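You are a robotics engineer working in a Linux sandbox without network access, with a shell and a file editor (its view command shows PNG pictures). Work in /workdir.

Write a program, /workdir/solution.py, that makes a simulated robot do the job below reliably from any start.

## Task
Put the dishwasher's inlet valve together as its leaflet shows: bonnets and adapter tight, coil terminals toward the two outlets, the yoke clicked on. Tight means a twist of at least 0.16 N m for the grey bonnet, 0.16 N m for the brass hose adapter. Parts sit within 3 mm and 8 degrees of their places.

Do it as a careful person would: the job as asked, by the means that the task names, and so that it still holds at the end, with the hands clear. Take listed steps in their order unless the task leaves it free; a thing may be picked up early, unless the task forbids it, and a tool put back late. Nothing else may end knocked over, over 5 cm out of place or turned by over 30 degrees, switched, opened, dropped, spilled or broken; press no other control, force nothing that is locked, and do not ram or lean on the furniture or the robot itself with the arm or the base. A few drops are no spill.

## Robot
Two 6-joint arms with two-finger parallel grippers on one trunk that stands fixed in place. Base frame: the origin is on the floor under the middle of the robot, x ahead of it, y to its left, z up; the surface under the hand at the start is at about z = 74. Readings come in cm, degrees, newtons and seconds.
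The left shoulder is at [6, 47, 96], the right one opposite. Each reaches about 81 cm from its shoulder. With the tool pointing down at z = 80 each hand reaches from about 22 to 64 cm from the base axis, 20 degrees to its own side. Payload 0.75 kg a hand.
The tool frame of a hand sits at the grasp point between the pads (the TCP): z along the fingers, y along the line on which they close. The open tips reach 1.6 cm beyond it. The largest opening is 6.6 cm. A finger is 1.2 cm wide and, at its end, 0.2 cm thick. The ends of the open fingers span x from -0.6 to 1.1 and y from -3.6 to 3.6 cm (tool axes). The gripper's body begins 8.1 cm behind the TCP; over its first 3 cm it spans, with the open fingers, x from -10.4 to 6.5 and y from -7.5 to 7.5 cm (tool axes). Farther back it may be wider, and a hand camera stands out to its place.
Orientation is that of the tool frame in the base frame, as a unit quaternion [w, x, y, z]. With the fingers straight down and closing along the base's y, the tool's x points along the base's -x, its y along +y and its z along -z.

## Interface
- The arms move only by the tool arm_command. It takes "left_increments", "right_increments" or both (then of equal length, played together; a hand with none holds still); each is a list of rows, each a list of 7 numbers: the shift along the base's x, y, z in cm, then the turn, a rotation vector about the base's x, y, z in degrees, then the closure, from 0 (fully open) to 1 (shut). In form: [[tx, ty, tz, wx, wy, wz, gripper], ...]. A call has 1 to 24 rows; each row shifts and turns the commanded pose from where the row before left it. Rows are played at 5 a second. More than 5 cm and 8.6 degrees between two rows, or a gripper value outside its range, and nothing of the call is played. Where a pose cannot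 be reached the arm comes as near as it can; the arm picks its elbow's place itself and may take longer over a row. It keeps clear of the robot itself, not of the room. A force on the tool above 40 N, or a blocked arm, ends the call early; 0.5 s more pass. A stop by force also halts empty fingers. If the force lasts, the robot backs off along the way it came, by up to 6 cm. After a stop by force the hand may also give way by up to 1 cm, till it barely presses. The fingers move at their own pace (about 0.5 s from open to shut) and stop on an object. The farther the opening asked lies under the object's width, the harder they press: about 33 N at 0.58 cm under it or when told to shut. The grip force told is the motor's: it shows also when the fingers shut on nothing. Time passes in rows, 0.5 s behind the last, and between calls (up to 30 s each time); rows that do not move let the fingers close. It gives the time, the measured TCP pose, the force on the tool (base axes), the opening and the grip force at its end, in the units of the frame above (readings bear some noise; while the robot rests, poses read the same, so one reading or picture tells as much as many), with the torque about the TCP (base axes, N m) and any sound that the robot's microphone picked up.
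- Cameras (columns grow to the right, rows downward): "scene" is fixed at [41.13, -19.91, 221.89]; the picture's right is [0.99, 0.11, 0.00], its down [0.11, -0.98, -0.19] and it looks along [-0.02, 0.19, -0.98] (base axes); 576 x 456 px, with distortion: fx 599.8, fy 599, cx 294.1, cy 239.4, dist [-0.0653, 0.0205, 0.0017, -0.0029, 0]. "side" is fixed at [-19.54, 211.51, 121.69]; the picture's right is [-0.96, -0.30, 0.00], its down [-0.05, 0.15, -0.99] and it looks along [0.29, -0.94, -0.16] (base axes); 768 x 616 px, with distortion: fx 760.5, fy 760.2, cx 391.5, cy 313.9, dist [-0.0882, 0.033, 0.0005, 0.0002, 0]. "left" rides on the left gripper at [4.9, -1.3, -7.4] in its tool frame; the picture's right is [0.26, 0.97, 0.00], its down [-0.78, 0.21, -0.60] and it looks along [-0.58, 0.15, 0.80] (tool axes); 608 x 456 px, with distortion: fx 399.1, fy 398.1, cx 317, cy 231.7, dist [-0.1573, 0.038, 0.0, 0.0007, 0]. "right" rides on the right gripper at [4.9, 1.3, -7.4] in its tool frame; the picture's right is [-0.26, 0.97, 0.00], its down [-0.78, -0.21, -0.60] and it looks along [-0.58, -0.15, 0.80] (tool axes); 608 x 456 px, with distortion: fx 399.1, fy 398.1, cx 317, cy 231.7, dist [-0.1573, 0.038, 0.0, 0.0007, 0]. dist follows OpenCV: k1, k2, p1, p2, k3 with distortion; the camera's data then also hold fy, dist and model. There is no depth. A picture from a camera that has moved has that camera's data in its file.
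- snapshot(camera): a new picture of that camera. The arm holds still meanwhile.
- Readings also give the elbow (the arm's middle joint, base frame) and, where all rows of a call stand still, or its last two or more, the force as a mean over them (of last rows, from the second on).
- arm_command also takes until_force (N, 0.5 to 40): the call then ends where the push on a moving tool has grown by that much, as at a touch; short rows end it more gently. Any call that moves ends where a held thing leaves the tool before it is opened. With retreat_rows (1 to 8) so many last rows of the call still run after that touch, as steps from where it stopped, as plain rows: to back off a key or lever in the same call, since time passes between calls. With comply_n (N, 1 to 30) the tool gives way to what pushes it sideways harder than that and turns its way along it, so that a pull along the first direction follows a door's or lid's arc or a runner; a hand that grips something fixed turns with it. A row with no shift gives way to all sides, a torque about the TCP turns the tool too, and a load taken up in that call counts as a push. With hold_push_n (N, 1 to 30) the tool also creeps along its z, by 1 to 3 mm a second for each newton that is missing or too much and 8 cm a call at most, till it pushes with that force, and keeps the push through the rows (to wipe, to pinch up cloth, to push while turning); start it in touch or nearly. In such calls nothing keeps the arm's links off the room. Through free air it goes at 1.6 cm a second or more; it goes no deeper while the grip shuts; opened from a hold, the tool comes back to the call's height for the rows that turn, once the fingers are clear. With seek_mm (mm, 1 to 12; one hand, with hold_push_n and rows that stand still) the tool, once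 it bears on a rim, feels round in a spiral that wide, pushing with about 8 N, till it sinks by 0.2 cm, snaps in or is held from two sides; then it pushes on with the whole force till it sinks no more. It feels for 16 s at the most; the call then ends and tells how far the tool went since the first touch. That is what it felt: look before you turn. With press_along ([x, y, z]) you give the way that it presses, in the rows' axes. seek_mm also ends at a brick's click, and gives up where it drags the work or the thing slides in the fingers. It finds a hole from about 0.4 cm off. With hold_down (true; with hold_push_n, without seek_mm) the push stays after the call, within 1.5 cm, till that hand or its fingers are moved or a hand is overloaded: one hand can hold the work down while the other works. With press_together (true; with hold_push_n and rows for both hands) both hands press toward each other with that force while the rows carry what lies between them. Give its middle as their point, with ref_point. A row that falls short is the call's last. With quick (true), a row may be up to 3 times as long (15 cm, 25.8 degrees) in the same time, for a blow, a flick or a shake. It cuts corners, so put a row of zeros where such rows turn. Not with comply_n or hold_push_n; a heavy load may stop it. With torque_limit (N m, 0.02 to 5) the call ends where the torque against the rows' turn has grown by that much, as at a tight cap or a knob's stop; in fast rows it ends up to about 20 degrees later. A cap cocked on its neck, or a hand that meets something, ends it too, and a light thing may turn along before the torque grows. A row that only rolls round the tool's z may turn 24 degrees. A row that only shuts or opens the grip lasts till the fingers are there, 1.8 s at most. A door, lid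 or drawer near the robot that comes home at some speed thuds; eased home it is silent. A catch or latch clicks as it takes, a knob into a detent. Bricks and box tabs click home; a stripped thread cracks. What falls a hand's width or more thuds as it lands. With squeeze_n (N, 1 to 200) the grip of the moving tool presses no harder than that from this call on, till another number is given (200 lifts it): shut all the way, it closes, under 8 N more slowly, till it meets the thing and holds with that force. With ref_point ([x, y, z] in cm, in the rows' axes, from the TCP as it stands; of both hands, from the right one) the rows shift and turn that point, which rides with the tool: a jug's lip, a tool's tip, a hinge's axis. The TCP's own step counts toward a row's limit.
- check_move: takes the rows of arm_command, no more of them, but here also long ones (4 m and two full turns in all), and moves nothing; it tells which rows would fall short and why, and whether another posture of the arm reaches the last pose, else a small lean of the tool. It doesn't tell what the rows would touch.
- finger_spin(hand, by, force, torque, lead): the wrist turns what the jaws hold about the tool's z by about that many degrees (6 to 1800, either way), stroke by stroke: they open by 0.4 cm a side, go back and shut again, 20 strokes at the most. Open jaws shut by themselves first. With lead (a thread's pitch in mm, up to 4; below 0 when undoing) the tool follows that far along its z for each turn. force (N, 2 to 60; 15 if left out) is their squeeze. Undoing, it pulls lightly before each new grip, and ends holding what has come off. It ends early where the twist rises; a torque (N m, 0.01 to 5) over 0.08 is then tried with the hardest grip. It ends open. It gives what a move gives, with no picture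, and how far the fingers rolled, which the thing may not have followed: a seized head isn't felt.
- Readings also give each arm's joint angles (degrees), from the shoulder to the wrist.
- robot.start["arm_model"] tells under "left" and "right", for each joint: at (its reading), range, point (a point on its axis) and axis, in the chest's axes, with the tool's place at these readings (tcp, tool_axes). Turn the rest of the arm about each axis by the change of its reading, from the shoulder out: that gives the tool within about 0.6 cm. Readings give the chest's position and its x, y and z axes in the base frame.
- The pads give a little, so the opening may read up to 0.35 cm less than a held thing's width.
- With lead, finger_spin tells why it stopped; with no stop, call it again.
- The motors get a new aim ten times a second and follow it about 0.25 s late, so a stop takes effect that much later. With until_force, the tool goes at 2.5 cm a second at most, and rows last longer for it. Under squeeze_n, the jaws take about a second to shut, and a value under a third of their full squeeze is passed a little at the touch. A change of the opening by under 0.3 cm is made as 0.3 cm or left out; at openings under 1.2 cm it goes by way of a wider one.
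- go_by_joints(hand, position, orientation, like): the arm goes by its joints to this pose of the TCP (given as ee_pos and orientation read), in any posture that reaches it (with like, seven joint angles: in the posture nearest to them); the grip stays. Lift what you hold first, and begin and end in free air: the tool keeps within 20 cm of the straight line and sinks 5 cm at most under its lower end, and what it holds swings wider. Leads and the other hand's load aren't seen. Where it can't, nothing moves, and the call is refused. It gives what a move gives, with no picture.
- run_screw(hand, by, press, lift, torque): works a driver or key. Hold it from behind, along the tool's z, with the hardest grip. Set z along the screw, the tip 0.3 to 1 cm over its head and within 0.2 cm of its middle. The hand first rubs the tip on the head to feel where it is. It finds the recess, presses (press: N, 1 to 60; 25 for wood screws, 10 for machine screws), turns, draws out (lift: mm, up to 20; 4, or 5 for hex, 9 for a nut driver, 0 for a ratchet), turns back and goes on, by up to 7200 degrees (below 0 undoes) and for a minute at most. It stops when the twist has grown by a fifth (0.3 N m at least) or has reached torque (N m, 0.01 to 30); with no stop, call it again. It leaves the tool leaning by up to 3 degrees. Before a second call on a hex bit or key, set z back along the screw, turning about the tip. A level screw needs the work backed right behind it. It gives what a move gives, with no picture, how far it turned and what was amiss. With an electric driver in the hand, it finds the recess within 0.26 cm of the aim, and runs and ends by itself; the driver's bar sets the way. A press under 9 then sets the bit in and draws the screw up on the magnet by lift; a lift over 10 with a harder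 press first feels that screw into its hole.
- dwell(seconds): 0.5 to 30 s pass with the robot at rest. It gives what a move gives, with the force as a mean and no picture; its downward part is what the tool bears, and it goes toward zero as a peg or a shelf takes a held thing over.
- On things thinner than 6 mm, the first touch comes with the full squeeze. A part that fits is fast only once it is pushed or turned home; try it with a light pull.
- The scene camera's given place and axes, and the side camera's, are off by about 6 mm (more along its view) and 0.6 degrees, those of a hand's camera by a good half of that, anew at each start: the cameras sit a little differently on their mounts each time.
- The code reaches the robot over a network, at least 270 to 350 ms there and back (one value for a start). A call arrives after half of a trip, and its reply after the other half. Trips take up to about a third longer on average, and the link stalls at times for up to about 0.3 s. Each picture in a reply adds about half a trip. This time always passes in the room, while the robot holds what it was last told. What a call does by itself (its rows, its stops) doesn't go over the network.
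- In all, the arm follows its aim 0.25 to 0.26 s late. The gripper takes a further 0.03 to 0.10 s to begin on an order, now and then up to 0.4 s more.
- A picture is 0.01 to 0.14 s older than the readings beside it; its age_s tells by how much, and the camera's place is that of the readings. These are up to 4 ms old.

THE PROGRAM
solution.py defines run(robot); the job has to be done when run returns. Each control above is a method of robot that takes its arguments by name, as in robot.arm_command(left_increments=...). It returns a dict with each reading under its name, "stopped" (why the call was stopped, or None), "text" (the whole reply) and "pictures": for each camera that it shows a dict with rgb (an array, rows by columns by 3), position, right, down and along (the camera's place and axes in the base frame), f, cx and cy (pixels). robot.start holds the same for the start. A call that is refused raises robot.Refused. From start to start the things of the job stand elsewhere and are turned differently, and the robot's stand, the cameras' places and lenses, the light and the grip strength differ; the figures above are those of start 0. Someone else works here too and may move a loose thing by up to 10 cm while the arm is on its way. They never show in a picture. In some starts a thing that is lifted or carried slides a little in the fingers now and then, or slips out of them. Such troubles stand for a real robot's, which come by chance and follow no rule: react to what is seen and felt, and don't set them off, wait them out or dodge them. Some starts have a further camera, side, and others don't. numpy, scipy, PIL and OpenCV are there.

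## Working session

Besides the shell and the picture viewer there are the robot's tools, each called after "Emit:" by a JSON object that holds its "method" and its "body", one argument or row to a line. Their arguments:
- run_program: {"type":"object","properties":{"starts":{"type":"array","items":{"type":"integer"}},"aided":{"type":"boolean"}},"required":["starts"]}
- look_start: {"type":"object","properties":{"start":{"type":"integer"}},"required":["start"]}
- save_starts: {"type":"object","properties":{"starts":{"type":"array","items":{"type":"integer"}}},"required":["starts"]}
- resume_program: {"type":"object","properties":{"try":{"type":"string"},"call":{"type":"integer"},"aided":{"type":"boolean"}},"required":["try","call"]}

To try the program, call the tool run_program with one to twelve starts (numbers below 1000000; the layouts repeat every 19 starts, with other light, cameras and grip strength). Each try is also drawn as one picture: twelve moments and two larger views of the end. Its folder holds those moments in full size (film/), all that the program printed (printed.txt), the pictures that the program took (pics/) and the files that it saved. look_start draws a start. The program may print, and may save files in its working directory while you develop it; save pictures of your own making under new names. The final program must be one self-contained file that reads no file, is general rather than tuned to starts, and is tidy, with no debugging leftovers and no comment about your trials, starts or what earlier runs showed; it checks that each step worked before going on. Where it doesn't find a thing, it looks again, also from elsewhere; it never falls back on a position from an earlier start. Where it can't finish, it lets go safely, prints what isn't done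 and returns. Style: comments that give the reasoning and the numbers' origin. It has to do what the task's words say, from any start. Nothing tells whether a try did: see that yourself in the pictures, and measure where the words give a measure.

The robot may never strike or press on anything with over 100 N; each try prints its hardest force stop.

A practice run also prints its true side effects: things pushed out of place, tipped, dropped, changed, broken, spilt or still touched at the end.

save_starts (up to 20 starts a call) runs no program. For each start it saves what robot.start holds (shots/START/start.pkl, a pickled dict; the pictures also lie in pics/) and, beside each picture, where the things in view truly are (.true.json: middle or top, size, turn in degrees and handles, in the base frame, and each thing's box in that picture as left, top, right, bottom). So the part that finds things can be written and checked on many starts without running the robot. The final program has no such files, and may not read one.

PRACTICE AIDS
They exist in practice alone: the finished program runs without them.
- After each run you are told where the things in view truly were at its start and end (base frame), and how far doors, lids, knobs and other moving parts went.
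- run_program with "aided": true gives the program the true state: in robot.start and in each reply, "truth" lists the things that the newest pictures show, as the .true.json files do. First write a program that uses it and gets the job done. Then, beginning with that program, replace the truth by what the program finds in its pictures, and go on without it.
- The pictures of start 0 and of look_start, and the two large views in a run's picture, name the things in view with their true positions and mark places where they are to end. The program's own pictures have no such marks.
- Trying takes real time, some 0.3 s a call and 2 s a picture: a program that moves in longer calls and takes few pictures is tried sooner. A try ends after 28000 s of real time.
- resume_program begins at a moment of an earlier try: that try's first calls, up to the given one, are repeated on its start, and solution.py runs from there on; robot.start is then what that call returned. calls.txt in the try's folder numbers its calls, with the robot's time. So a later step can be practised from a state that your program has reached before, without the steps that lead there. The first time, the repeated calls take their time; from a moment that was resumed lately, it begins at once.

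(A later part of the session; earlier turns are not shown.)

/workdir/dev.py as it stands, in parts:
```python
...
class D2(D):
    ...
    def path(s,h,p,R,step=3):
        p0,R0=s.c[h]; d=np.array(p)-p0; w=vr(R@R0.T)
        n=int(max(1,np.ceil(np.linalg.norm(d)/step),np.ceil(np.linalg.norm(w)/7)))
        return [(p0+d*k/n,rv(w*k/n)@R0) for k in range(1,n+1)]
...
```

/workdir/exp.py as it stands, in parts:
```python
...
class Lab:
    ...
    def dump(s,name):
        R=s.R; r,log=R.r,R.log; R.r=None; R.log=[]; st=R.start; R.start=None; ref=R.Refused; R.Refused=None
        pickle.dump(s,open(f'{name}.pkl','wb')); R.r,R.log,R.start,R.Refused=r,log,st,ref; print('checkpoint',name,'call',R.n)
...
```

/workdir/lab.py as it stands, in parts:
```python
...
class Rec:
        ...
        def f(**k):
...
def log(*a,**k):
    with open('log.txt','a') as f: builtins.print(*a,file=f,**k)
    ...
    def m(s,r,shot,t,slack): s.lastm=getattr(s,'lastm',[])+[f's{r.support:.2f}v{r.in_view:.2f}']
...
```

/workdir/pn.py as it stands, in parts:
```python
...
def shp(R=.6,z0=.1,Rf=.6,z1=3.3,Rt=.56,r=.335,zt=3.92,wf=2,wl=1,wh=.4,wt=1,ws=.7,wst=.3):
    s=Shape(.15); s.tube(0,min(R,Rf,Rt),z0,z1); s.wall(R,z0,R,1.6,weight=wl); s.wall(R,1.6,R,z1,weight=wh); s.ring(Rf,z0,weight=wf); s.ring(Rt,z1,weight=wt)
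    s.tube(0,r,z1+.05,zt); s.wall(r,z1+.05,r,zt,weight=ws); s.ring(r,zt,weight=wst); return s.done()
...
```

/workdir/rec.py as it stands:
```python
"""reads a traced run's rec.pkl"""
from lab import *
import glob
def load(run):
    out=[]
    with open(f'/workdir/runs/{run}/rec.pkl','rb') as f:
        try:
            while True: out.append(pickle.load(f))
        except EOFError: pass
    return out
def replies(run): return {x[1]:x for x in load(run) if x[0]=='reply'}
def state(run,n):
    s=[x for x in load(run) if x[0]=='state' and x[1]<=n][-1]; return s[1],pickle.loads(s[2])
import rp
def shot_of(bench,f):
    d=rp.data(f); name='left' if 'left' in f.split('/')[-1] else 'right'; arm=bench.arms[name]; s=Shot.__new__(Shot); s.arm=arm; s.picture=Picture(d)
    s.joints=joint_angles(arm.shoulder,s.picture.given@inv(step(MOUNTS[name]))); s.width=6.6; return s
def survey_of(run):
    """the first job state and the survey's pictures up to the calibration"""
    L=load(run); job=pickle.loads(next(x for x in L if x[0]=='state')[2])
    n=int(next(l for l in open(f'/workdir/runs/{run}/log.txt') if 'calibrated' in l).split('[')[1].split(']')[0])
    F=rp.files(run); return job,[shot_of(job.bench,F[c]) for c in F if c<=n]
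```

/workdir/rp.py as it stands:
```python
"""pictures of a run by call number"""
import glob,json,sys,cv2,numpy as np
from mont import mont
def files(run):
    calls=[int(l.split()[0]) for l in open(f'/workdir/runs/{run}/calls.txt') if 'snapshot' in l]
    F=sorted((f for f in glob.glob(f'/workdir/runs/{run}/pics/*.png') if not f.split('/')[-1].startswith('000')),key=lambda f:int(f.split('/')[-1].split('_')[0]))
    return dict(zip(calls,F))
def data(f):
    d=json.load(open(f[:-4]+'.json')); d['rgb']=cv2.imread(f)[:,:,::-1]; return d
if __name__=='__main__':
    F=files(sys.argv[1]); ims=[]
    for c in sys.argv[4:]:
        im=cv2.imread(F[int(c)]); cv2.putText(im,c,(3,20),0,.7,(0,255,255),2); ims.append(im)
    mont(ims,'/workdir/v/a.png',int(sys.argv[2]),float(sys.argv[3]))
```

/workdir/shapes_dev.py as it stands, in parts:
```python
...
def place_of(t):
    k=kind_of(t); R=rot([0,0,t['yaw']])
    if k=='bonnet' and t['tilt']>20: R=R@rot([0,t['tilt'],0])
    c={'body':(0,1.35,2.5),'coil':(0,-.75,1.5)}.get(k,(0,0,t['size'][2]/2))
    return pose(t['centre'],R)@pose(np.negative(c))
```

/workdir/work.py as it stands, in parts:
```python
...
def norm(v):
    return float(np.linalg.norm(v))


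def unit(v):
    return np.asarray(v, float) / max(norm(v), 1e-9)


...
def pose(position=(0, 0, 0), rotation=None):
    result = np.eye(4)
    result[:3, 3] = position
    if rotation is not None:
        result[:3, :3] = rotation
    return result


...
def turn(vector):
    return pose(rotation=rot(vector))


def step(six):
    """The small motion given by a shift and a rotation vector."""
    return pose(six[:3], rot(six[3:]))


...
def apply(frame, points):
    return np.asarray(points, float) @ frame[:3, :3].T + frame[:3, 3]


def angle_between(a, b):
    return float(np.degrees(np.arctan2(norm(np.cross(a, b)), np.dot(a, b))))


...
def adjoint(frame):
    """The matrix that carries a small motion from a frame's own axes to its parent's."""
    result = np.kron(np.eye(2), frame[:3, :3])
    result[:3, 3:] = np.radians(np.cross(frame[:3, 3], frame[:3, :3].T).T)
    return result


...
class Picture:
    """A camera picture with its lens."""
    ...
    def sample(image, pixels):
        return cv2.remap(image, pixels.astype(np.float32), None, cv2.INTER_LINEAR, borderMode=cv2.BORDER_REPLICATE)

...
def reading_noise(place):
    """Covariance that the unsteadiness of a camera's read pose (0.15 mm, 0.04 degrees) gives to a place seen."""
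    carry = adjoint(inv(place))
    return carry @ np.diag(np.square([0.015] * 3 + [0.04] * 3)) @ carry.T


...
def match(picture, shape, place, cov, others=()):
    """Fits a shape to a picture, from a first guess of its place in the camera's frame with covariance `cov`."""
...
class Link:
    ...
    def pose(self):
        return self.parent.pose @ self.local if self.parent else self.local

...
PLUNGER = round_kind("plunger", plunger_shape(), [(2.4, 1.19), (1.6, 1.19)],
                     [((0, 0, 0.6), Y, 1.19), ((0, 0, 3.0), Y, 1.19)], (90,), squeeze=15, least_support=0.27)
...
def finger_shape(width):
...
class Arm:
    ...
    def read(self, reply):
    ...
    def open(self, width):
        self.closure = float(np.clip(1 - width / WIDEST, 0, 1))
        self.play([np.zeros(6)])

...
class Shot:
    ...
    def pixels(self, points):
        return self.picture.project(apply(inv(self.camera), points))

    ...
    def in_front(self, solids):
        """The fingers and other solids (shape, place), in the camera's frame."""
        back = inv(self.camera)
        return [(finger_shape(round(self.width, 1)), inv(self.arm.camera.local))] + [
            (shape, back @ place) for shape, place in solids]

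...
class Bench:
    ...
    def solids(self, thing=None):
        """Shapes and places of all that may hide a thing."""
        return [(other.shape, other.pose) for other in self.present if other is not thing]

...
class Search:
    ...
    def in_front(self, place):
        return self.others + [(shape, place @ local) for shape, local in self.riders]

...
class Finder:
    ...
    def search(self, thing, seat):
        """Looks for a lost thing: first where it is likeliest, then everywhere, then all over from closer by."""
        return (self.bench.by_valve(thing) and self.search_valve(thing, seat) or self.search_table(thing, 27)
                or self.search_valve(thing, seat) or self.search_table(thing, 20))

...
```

View /workdir/v/a.png

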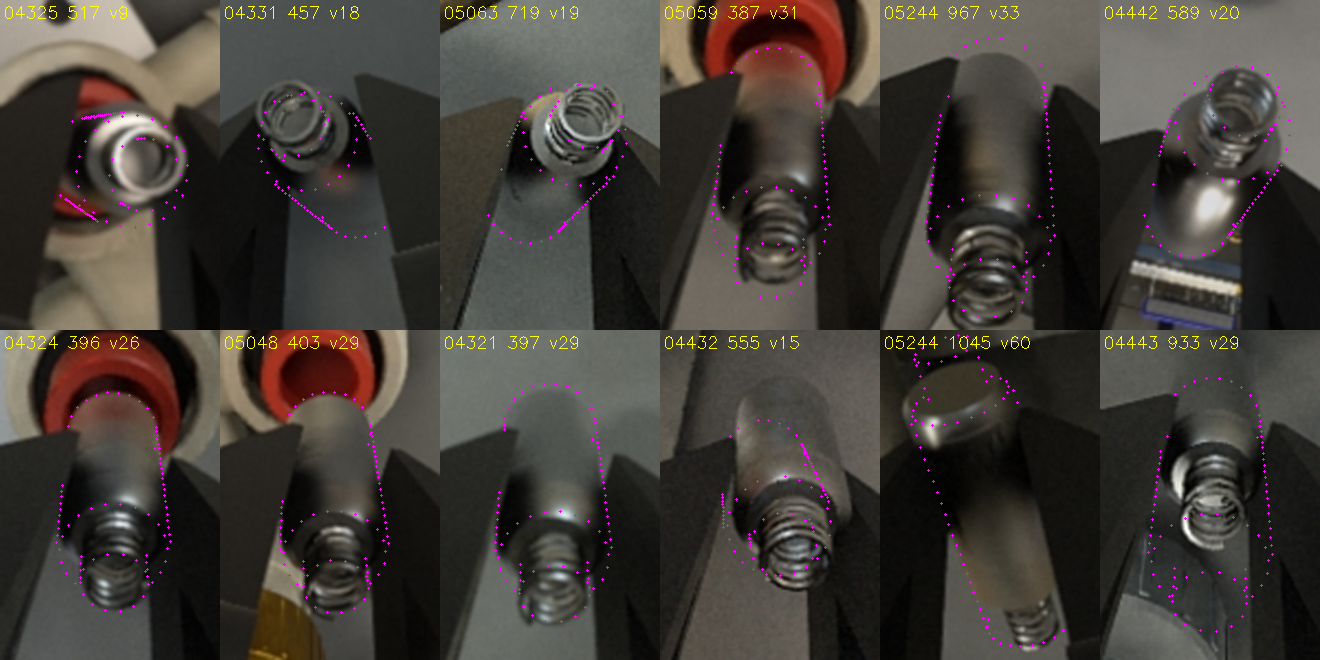

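```bash
cd /workdir; cat > pt.py <<'E'
from rec import *
import re
import multiprocessing as mp
from pn import shp,D
def seq(d,Ps,shape,x0,SL,ray):
    SL=np.array(SL); local=d['local'].copy(); oth=[(finger_shape(round(d['width'],1)),inv(d['cam']))]; out=[]
    ax=adjoint(inv(local)@pose(PAD)); cov=d['cov']+ax@np.diag(np.square([x0,0,0,0,0,0]))@ax.T
    for P in Ps:
        ax=adjoint(inv(local)@pose(PAD)); own=lambda s:ax@np.diag(np.square(s))@ax.T; place=inv(d['cam'])@local
        seen=match(P,shape,place,2*cov+own(SL)+reading_noise(place),oth)
        if seen.support>.27:
            I=seen.information; e=six(inv(place)@seen.place)
            eye=inv(place)[:3,3]; u=np.r_[unit(PLUNGER.middle-eye),0,0,0]; I=np.linalg.solve(np.eye(6)+I@np.outer(u,u)*ray,I)
            if np.sqrt(abs(e@np.linalg.solve(np.eye(6)+I@cov,I)@e))>3.5: cov=cov+own(2*SL)
            K=cov@np.linalg.solve(np.eye(6)+I@cov,I); local=local@step(K@e); cov=cov-K@cov
        rel=inv(d['local'])@local
        out.append(((apply(rel,PLUNGER.middle)-PLUNGER.middle)[2]*10,local[0,3]*10,angle_between(local[:3,2],d['local'][:3,2]),seen.support))
    return np.array(out)
A=(0.06,0.01,0.1,0.5,2.5,0.5); B=(0.08,0.01,0.1,0.5,1.5,0.5)
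S1=shp(wst=.7,ws=1.2); S2=shp(wst=1,ws=1.2,wt=.5); S3=shp(wst=1,ws=1.2,wt=.05); S4=shp(wst=.5,ws=1.2,wt=2)
V=dict(old=(PLUNGER.shape,0,A,0),a=(S1,0,A,1),ax=(S1,.1,A,1),bx=(S1,.1,B,1),ax_noray=(S1,.1,A,0),s2=(S2,.1,A,1),s3=(S3,.1,A,1),s4=(S4,.1,A,1))
def one(d):
    cv2.setNumThreads(1); dn=[int(re.search(r'\[(\d+)\]',m)[1]) for m in d['downs']]; n=sum(c<dn[0] for c in d['calls'])
    Ps=[Picture(rp.data(f)) for f in d['files'][:n]]
    true=(np.cumsum([e[0][2] for e in d['errs']])-np.array([e[1][2] for e in d['errs']]))[:n]
    return true,{k:seq(d,Ps,*v) for k,v in V.items()}
if __name__=='__main__':
    D=[d for d in D if d['downs'] and 'set down' not in d['end'] and angle_between((inv(d['local'])@d['cam'])[:3,3]-PLUNGER.middle,Z)>22]
    with mp.Pool(2) as p: R=p.map(one,D)
    pickle.dump((D,R),open('pt.pkl','wb'))
    for k in V:
        calm=[(t,r[k]) for t,r in R if np.abs(t).max()<2.5]; q=[50,90,100]
        print('%-9s'%k,len(calm),'z err',np.percentile([abs(a[-1,0]-t[-1]) for t,a in calm],q),'tilt',np.percentile([a[-1,2] for t,a in calm],q),'foot x drift',np.percentile([np.ptp(a[1:,1]) for t,a in calm],q),'vs old',np.percentile([abs(r[k][-1,1]-r['old'][-1,1]) for t,r in R],q),'support',np.percentile(np.concatenate([a[:,3] for t,a in calm]),[0,10,50]))
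    for d,(t,r) in zip(D,R):
        dx=r['ax'][-1,1]-r['old'][-1,1]; m=d['downs'][0]
        if abs(dx)>.5 or len(d['downs'])>1 or '!!' in d['end']: print(d['run'],d['n'],'dx %.1f'%dx,len(d['downs']),m.split('down')[1][:70],d['end'][:12])
E
time python3 pt.py
```

```text
old       76 z err [0.59 1.65 4.31] tilt [ 0.48  1.87 25.67] foot x drift [ 0.08  0.32 14.38] vs old [0. 0. 0.] support [0.4  0.57 0.64]
a         76 z err [0.38 1.15 3.7 ] tilt [0.49 3.32 8.64] foot x drift [0.04 0.19 2.66] vs old [ 0.23  0.68 13.33] support [0.27 0.5  0.6 ]
ax        76 z err [0.42 1.34 3.58] tilt [0.46 3.34 8.64] foot x drift [0.04 0.33 2.79] vs old [ 0.24  0.95 13.9 ] support [0.27 0.5  0.6 ]
bx        76 z err [0.39 1.24 3.61] tilt [0.43 2.08 4.46] foot x drift [0.04 0.19 2.71] vs old [ 0.24  0.69 13.86] support [0.27 0.5  0.6 ]
ax_noray  76 z err [0.39 1.73 3.8 ] tilt [0.49 4.42 8.86] foot x drift [0.07 0.52 3.08] vs old [ 0.16  1.44 13.68] support [0.27 0.5  0.6 ]
s2        76 z err [0.37 1.28 2.16] tilt [0.49 2.19 4.84] foot x drift [0.05 0.26 2.9 ] vs old [ 0.23  0.58 13.99] support [0.3  0.54 0.65]
s3        76 z err [0.42 1.36 2.06] tilt [0.59 2.78 9.01] foot x drift [0.04 0.22 2.25] vs old [ 0.21  0.76 13.98] support [0.33 0.56 0.69]
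s4        76 z err [0.46 2.17 3.59] tilt [0.65 5.07 9.27] foot x drift [0.06 1.9  2.85] vs old [ 0.25  2.03 13.93] support [0.26 0.44 0.54]
043_start21 369 dx -1.0 1  1.3 [ 0.6 -0.8  0.1] F [-0.5  1.5  4.4] true [-3.09 -0.07  5.6 ] t1 y  [382] inser
043_start21 395 dx 0.7 1  1.3 [ 0.5 -0.2 -1.1] F [ 1.  -1.   4.5] true [2.96 0.   5.6 ] t1 y-13  [407] inser
043_start24 359 dx 2.7 1  1.3 [-0.3  0.5 -0.7] F [-1.9  2.6  6. ] true [-2.93 -0.1   5.6 ] t0 y  [373] inser
043_start24 386 dx 1.9 1  1.3 [ 0.6 -0.2 -0.1] F [-1.1 -0.2  4.8] true [ 3.08 -0.    5.6 ] t0 y  [401] inser
043_start25 468 dx 1.4 1  1.3 [ 1.1  1.5 -3.9] F [-4.1 10.1 -0.4] true [-2.95  0.05  5.6 ] t3 y  [495] inser
043_start28 443 dx 0.8 1  1.3 [ 1.1 -0.9 -1.7] F [ 2.7 -1.5  2.8] true [-2.91  0.07  5.6 ] t0 y  [470] inser
044_start32 743 dx -0.6 1  1.3 [ 1.  -0.6  5.8] F [-3.9  4.2 10.4] true [-3.04  0.    6.4 ] t1 y  [758] inser
044_start36 549 dx -0.6 1  1.3 [ 1.4 -2.4  5.5] F [ 5.3 -9.3  8.6] true [3.14 0.16 6.4 ] t1 y-24  [573] inser
044_start36 622 dx -0.9 2  1.3 [1.9 0.6 6.2] F [-0.7 -1.2  6. ] true [2.95 0.05 6.4 ] t4 y-89 bo  [681] inser
044_start36 751 dx -1.1 1  1.3 [-0.9  0.9 -0.4] F [-0.5 -1.9  2.3] true [3.05 0.06 5.6 ] t7 y143  [764] inser
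050_start56 484 dx 1.3 1  1.3 [ 0.8  0.5 -0.6] F [-0.6 -0.4  3.1] true [-3.08 -0.1   5.6 ] t0 y  [513] inser
050_start59 377 dx 2.6 1  1.3 [-0.1 -0.  -0.1] F [-1.2  1.3  5.6] true [ 2.93 -0.08  5.6 ] t1 y  [389] inser
052_start44 493 dx 0.4 2  1.3 [ 0.6  0.4 -1.9] F [3.4 2.1 3. ] true [-2.98  0.02  5.6 ] t1 y-14  [515] inser
052_start63 586 dx 0.9 1  1.3 [-0.9  2.   1.3] F [-5.8  9.1  0.4] true [3.07 0.06 6.  ] t5 y-10  [608] inser
052_start65 638 dx -0.1 2  1.3 [ 3.5 -4.6  8.1] F [ 1.7 -2.7 10.5] true [-2.93 -0.35  6.4 ] t2 y  [703] inser
052_start65 720 dx -13.9 1  1.3 [-0.3  0.1  5.3] F [-0.9 -1.   6.6] true [ 3.08 -0.47  6.5 ] t20   [758] inser
052_start69 546 dx 0.2 1  0.8 [-0.8  0.1  2.3] F [-0.8 -2.7  5.4] true [ 2.94 12.41  2.  ] t4 y !! [560] Set
052_start69 626 dx 0.6 3  1.3 [ 2.3 -1.8  5.4] F [ 0.2 -0.4  9.2] true [2.88 0.18 6.4 ] t1 y43   [687] inser
052_start71 468 dx 0.2 2  1.3 [ 2.3 -1.3  6.7] F [-1.2  0.3 10.9] true [2.77 0.3  6.4 ] t1 y76   [502] inser
real	0m35.619s
user	1m5.342s
sys	0m0.443s
```

```bash
cd /workdir; grep -n "def place_of" -A16 shapes_dev.py; cat > pu.py <<'E'
"""lying plungers: pictures with the right and the swapped pose"""
import os,re
from rec import *
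out=[]
for run in sorted(r for r in os.listdir('runs') if os.path.exists(f'runs/{r}/log.txt') and r[:3]>='039'):
    txt=open(f'runs/{run}/log.txt').read()
    hits=[int(m[1]) for m in re.finditer(r'\[(\d+)\] relocated plunger lost=False .* tilt (\d+)/(\d+)',txt) if 75<int(m[2])<105 and 75<int(m[3])<105]
    if not hits: continue
    A=load(run); S={x[1]:x[2] for x in A if x[0]=='state'}; F=rp.files(run); RP={x[1]:x for x in A if x[0]=='reply'}
    for n in hits[:4]:
        try: job=pickle.loads(S[n])
        except Exception as e: print(run,n,'skip',e); continue
        b=job.bench; tr=[x for k in range(max(1,n-6),n+1) if k in RP for x in RP[k][4].get('truth') or [] if 'steel' in x['name'] and 75<x['tilt']<105]
        if not tr: continue
        x=tr[-1]; t=min((t for t in b.things if t.kind is PLUNGER),key=lambda t:norm(t.middle-x['centre']))
        dot=place_of(x)[:3,2]@t.pose[:3,2]; calls=[c for c in F if n-8<=c<=n]
        print(run,n,'dot %.2f'%dot,'off %.1f'%norm(t.middle-x['centre']),t.parent is not None,calls)
        if norm(t.middle-x['centre'])<2 and abs(dot)>.9: out.append((run,n,S[n],b.things.index(t),dot>0,[F[c] for c in calls]))
pickle.dump(out,open('pu.pkl','wb'))
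E
python3 pu.py
```

```text
35:def place_of(t):
36-    k=kind_of(t); R=rot([0,0,t['yaw']])
37-    if k=='bonnet' and t['tilt']>20: R=R@rot([0,t['tilt'],0])
38-    c={'body':(0,1.35,2.5),'coil':(0,-.75,1.5)}.get(k,(0,0,t['size'][2]/2))
39-    return pose(t['centre'],R)@pose(np.negative(c))
044_start32 613 dot -0.09 off 0.8 True [607, 611, 613]
044_start32 644 dot -0.17 off 1.4 True [639, 642, 644]
044_start32 664 dot 0.20 off 0.6 True [659, 662, 664]
044_start32 688 dot 0.01 off 0.9 False [681, 683, 686, 688]
044_start36 589 dot -0.11 off 0.4 True [582, 584, 587, 589]
044_start36 717 dot 0.00 off 0.7 False [709, 711, 713, 715, 717]
044_start41 496 dot 1.00 off 20.4 False [491, 494, 496]
044_start42 515 dot 0.01 off 1.1 False [508, 510, 513, 515]
044_start43 963 dot 0.00 off 0.5 False [959, 961, 963]
051_start63 506 dot -0.00 off 0.3 False []
052_start44 1021 dot 0.03 off 0.7 False [1015, 1017, 1019, 1021]
052_start65 774 dot 0.01 off 0.9 True [767, 770, 772, 774]
052_start67 415 dot 0.01 off 0.2 False [407, 410, 413, 415]
052_start67 434 dot 0.00 off 0.2 False [426, 429, 432, 434]
052_start67 455 dot -0.01 off 0.2 False [447, 450, 452, 455]
052_start67 475 dot -0.00 off 0.4 False [467, 470, 472, 475]
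```

```bash
cd /workdir; sed -i "s/if norm(t.middle-x\['centre'\])<2 and abs(dot)>.9: out/if norm(t.middle-x['centre'])<2 and calls: out/" pu.py; python3 pu.py >/dev/null; cat > pw.py <<'E'
from rec import *
from pn import shp
S2=shp(wst=1,ws=1.2,wt=.5); S5=shp(wst=.7,ws=1.2,wt=1,wl=.7,wh=.7,wf=1.5)
ims=[]
def sh(b,f):
    d=rp.data(f); name='left' if 'left' in f.split('/')[-1] else 'right'; return shot_of(b,f)
for run,n,st,i,_,files in pickle.load(open('pu.pkl','rb')):
    job=pickle.loads(st); b=job.bench; t=b.things[i]; shots=[sh(b,f) for f in files[-3:]]; t.lost=True
    flip=pose(PLUNGER.middle)@turn(180*np.round(unit(t.pose[2,:3]*[1,1,0]),3))@pose(-PLUNGER.middle)
    res={}
    for nm,shape in (('gen',PLUNGER.shape),('s2',S2),('s5',S5)):
        r=[]
        for pl in (t.pose,t.pose@flip):
            ax=adjoint(inv(pl)@pose(apply(pl,PLUNGER.middle))); cov=ax@np.diag(np.square([.25,.25,.03,.5,.5,4]))@ax.T
            r.append(np.mean([match(s.picture,shape,inv(s.camera)@pl,cov,s.in_front(b.solids())).support for s in shots]))
        res[nm]=np.array(r)
    tex=[]
    for pl in (t.pose,t.pose@flip):
        v=[]
        for s in shots:
            pts=apply(pl,[(x,y,z) for z in np.arange(3.35,3.95,.1) for x,y in ((0,0),(.15,0),(-.15,0),(0,.15),(0,-.15))]); px=s.pixels(pts)
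            v.append(s.picture.sample(s.picture.any_edge,px[None])[0].mean()/255)
        tex.append(np.mean(v))
    print(run,n,res,'tex',np.array(tex))
    s=shots[-1]; m=s.pixels(t.middle).astype(int); r=65; im=cv2.resize(cv2.copyMakeBorder(s.picture.rgb[:,:,::-1],r,r,r,r,0)[m[1]:m[1]+2*r,m[0]:m[0]+2*r],None,fx=2,fy=2)
    q=((s.pixels(apply(t.pose,(0,0,4.3)))-m+r)*2).astype(int); cv2.circle(im,tuple(q.tolist()),4,(255,0,255),-1); cv2.putText(im,run[:3]+run[-2:]+' %d'%n,(3,18),0,.55,(0,255,255),1); ims.append(im)
ims+=[0*ims[0]]*(15-len(ims))
cv2.imwrite('v/a.png',np.vstack([np.hstack(ims[i:i+5]) for i in (0,5,10)]))
E
rm -f v/a.png; python3 pw.py
```

```text
044_start32 613 {'gen': array([0.39, 0.28]), 's2': array([0.19, 0.28]), 's5': array([0.2 , 0.25])} tex [0.99 0.67]
044_start32 644 {'gen': array([0.62, 0.47]), 's2': array([0.35, 0.43]), 's5': array([0.27, 0.42])} tex [0.98 0.04]
044_start32 664 {'gen': array([0.62, 0.45]), 's2': array([0.43, 0.4 ]), 's5': array([0.42, 0.39])} tex [0.99 0.65]
044_start32 688 {'gen': array([0.52, 0.45]), 's2': array([0.31, 0.39]), 's5': array([0.28, 0.38])} tex [0.99 0.99]
044_start36 589 {'gen': array([0.54, 0.52]), 's2': array([0.56, 0.41]), 's5': array([0.51, 0.42])} tex [0.98 0.85]
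044_start36 717 {'gen': array([0.6 , 0.44]), 's2': array([0.59, 0.4 ]), 's5': array([0.51, 0.44])} tex [0.99 0.86]
044_start42 515 {'gen': array([0.56, 0.51]), 's2': array([0.56, 0.35]), 's5': array([0.51, 0.35])} tex [0.98 0.99]
044_start43 963 {'gen': array([0.57, 0.46]), 's2': array([0.55, 0.32]), 's5': array([0.49, 0.31])} tex [0.95 0.84]
052_start44 1021 {'gen': array([0.53, 0.49]), 's2': array([0.34, 0.61]), 's5': array([0.46, 0.54])} tex [0.8  0.98]
052_start65 774 {'gen': array([0.62, 0.46]), 's2': array([0.48, 0.41]), 's5': array([0.42, 0.39])} tex [0.97 0.93]
052_start67 415 {'gen': array([0.49, 0.45]), 's2': array([0.34, 0.5 ]), 's5': array([0.33, 0.35])} tex [0.98 0.96]
052_start67 434 {'gen': array([0.46, 0.46]), 's2': array([0.3 , 0.42]), 's5': array([0.3 , 0.42])} tex [0.98 0.58]
052_start67 455 {'gen': array([0.55, 0.48]), 's2': array([0.35, 0.41]), 's5': array([0.33, 0.36])} tex [0.97 0.76]
052_start67 475 {'gen': array([0.42, 0.46]), 's2': array([0.33, 0.31]), 's5': array([0.31, 0.34])} tex [0.93 0.36]
```

View /workdir/v/a.png

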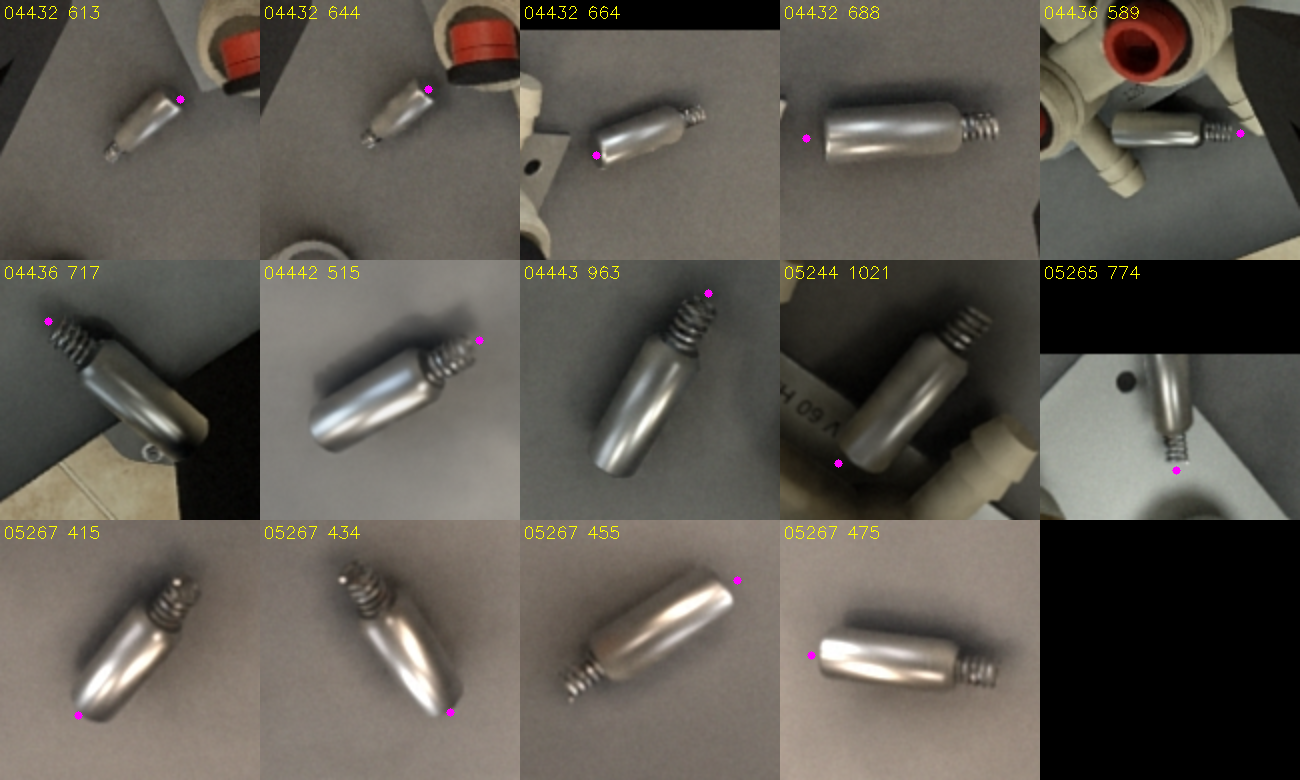

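```bash
cd /workdir; for f in ps.py pl.py sv.py fq.py; do echo "## $f"; cut -c1-260 $f | head -30; done; ls surveys | head -30 | tr '\n' ' '
```

```text
## ps.py
"""kinematic test of the planner: does a fallen part get into its seat?"""
from bm import *
import sys
def setup(i):
    b,truth=truth_bench(i); lf=next(t for t in truth if t['name']=='valve leaflet')
    pl=pose((*lf['centre'][:2],74),rot((lf['yaw']+90)*Z))@shift(-9.7); b.leaflets=[(leaflet_shape(42),pl)]
    for a in b.arms.values(): a.tool.offsets=np.r_[0,0,0,np.random.default_rng(i).normal(0,3,3)]; a.tool.joints=a.tool.joints_for(parking(a))
    P=Planner(b)
    if not P.body_is_handy:
        arm,G,w,path,bl=P.body_move(b.body); b.body.put(path[-1],.1)
        for t in bl:
            P.reserved=path; s,c=P.spots(t); t.put(shift(*s[c.argmin()],TABLE),.1)
        P.reserved=path[:0]
    return b,P
def trial(i,k,rest,rng,verbose=False):
    b,P=setup(i); steps=leaflet_steps(); seat=steps[k]; used=[]
    for s in steps[:k]:
        t=next(t for t in b.things if t.kind is s.kind and t not in used); used.append(t); s.take_in(t,b.body); t.local=shift(*s.at,s.home)
    parts=[t for t in b.things if t.kind is seat.kind and t not in used]; part=parts[0]; kind=part.kind
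    if rest is not None:
        spots=PLAN[::4,::4,:2].reshape(-1,2); spots=spots[P.on_table(spots)>-1]; spots=spots[P.elbow_room(spots,part)>kind.radius+.3]
        part.put(shift(*spots[rng.integers(len(spots))],TABLE)@turn(rng.uniform(0,360)*Z)@kind.rests[rest][0],.1)
    out=[f'L{i} {kind.name} r{rest} {part.middle[:2].round()} body{b.body.pose[:2,3].round()}']
    goal=part
    for move in range(12):
        c=P.next_grasp([goal],seat)
        if c[0]==np.inf: return 99,out+['no grasp']
        _,arm,part,g,w=c; kind=part.kind; tool=part.pose@g@step(rng.normal(0,1,6)*(.07,.02,.12,.5,1.5,.5))
        if kind.round: part.local=part.local@turn((heading(g[:3,1] if abs(g[2,1])<.5 else g[:3,0])-90)*Z)
        arm.tool.joints=arm.tool.joints_for(shift(z=3)@tool); part.reset(arm.tool,inv(tool)@part.pose,np.ones(6)); arm.held=part
## pl.py
import numpy as np,cv2
from mont import mont
def plot(series,out,W=400,H=220,cols=4):
    ims=[]
    for name,L in series:
        im=np.full((H,W,3),255,np.uint8); A=np.concatenate([np.ravel(l) for l in L]); lo,hi=A.min(),A.max()+1e-9
        if lo<0<hi: y=int(H-10-(0-lo)/(hi-lo)*(H-30)); cv2.line(im,(0,y),(W,y),(220,220,220))
        for l,c in zip(L,[(0,0,0),(0,0,255),(0,160,0),(255,0,0),(0,160,200),(200,0,200),(120,120,120)]):
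            P=np.c_[np.linspace(5,W-5,len(l)),H-10-(np.array(l)-lo)/(hi-lo)*(H-30)].astype(np.int32); cv2.polylines(im,[P],False,c,1,cv2.LINE_AA)
        cv2.putText(im,f'{name} {lo:.2f}..{hi:.2f}',(5,14),0,.5,(0,0,0)); cv2.rectangle(im,(0,0),(W-1,H-1),(0,0,0)); ims.append(im)
    mont(ims,out,cols)
## sv.py
"""offline survey data"""
import pickle
from work import *
import work
from mont import mont
from shapes_dev import place_of
np.set_printoptions(precision=2,suppress=True,linewidth=170)
KINDS={'inlet valve body':BODY,'green flow restrictor':RESTRICTOR,'yellow strainer':STRAINER,'brass hose adapter':ADAPTER,'red diaphragm':DIAPHRAGM,'steel plunger':PLUNGER,'grey bonnet':BONNET,'blue coil':BLUE_COIL,'orange coil':ORANGE_COIL,'black yoke':YOKE,'
class Fake:
    def __init__(s,start): s.start=start
def load(i):
    out,truth,start=pickle.load(open(f'/workdir/surveys/{i}.pkl','rb')); b=Bench(Fake(start)); shots=[]
    for tag,name,q,w,d in out:
        s=Shot.__new__(Shot); d=dict(d); d['rgb']=cv2.imdecode(d['rgb'],1); s.arm=b.arms[name]; s.picture=Picture(d); s.joints=q; s.width=w; s.tag=tag; shots.append(s)
    return b,shots,truth
## fq.py
from sv import *
R=sum((pickle.load(open(f'v/fp{k}.pkl','rb')) for k in (0,1)),[])
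for n in dict.fromkeys(r[0] for r in R):
    A=np.array([r[1:-1] for r in R if r[0]==n],float); near=A[:,1]>0; good=near&(A[:,2]<.6)&(A[:,3]<20); first=near&(A[:,13]==0)
    print(n,'true',good.sum(),'/',near.sum(),'first',(good&first).sum(),'/',first.sum(),'false before first',A[first,6].max(),'min seed',A[first,4].min().round(2))
    for nm,m,q in (('  true ',good,(2,10,50)),('  wrong',near&~good,(50,100)),('  false',~near,(50,90,100))):
        if m.sum(): print(nm,m.sum(),'sup',np.percentile(A[m,7],q),'view',np.percentile(A[m,8],q),'col',np.percentile(A[m,9],q),'spill',np.percentile(A[m,10],[100-x for x in q]),'clut',np.percentile(A[m,11],[100-x for x in q]))
0.pkl 1.pkl 10.pkl 11.pkl 12.pkl 13.pkl 14.pkl 15.pkl 16.pkl 17.pkl 18.pkl 2.pkl 3.pkl 4.pkl 5.pkl 6.pkl 7.pkl 8.pkl 9.pkl # NOTES (dev)
```

```bash
cd /workdir; ls; wc -l src/*.py; cat build.sh
```

```text
__pycache__
bias.py
bm.py
body.par
build.sh
cal0.py
calib.pkl
col.py
collect.py
dev.py
dev_solution.py
ed.py
exp.py
exp2.py
exp3.py
exp4.py
fb.py
ff.py
fitbody.py
fitfing.py
fitparts.py
fl.py
fp.py
fq.py
fv.py
ih.py
jest.py
kin.py
lab.py
lagan.py
layouts.py
lg.py
lt.py
mnt.py
mnt2.py
mnt3.py
mnt4.py
mnt5.py
mont.py
offcal.py
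pics
pih.pkl
pih.py
pl.py
plungers.pkl
plungers2.pkl
pm.py
pn.pkl
pn.py
po.py
pp.py
pq.py
pr.pkl
pr.py
prs.py
ps.py
pt.pkl
pt.py
pu.pkl
pu.py
pv.py
pv2.py
pw.py
rb.py
rec.py
red.py
rp.py
rr.py
runs
shapes_dev.py
shots
solution.py
src
start0
stats.py
strikes.py
surveys
sv.py
t.py
t2.py
t3.py
tips.py
tools.py
v
work.py
    95 src/a_geom.py
   389 src/b_vision.py
    98 src/c_belief.py
    75 src/d_kin.py
   266 src/e_parts.py
   247 src/f_arm.py
   266 src/g_bench.py
   399 src/h_find.py
   320 src/i_plan.py
   271 src/j_job.py
   197 src/k_run.py
  2623 total
cd /workdir; cat src/*.py > work.py
```

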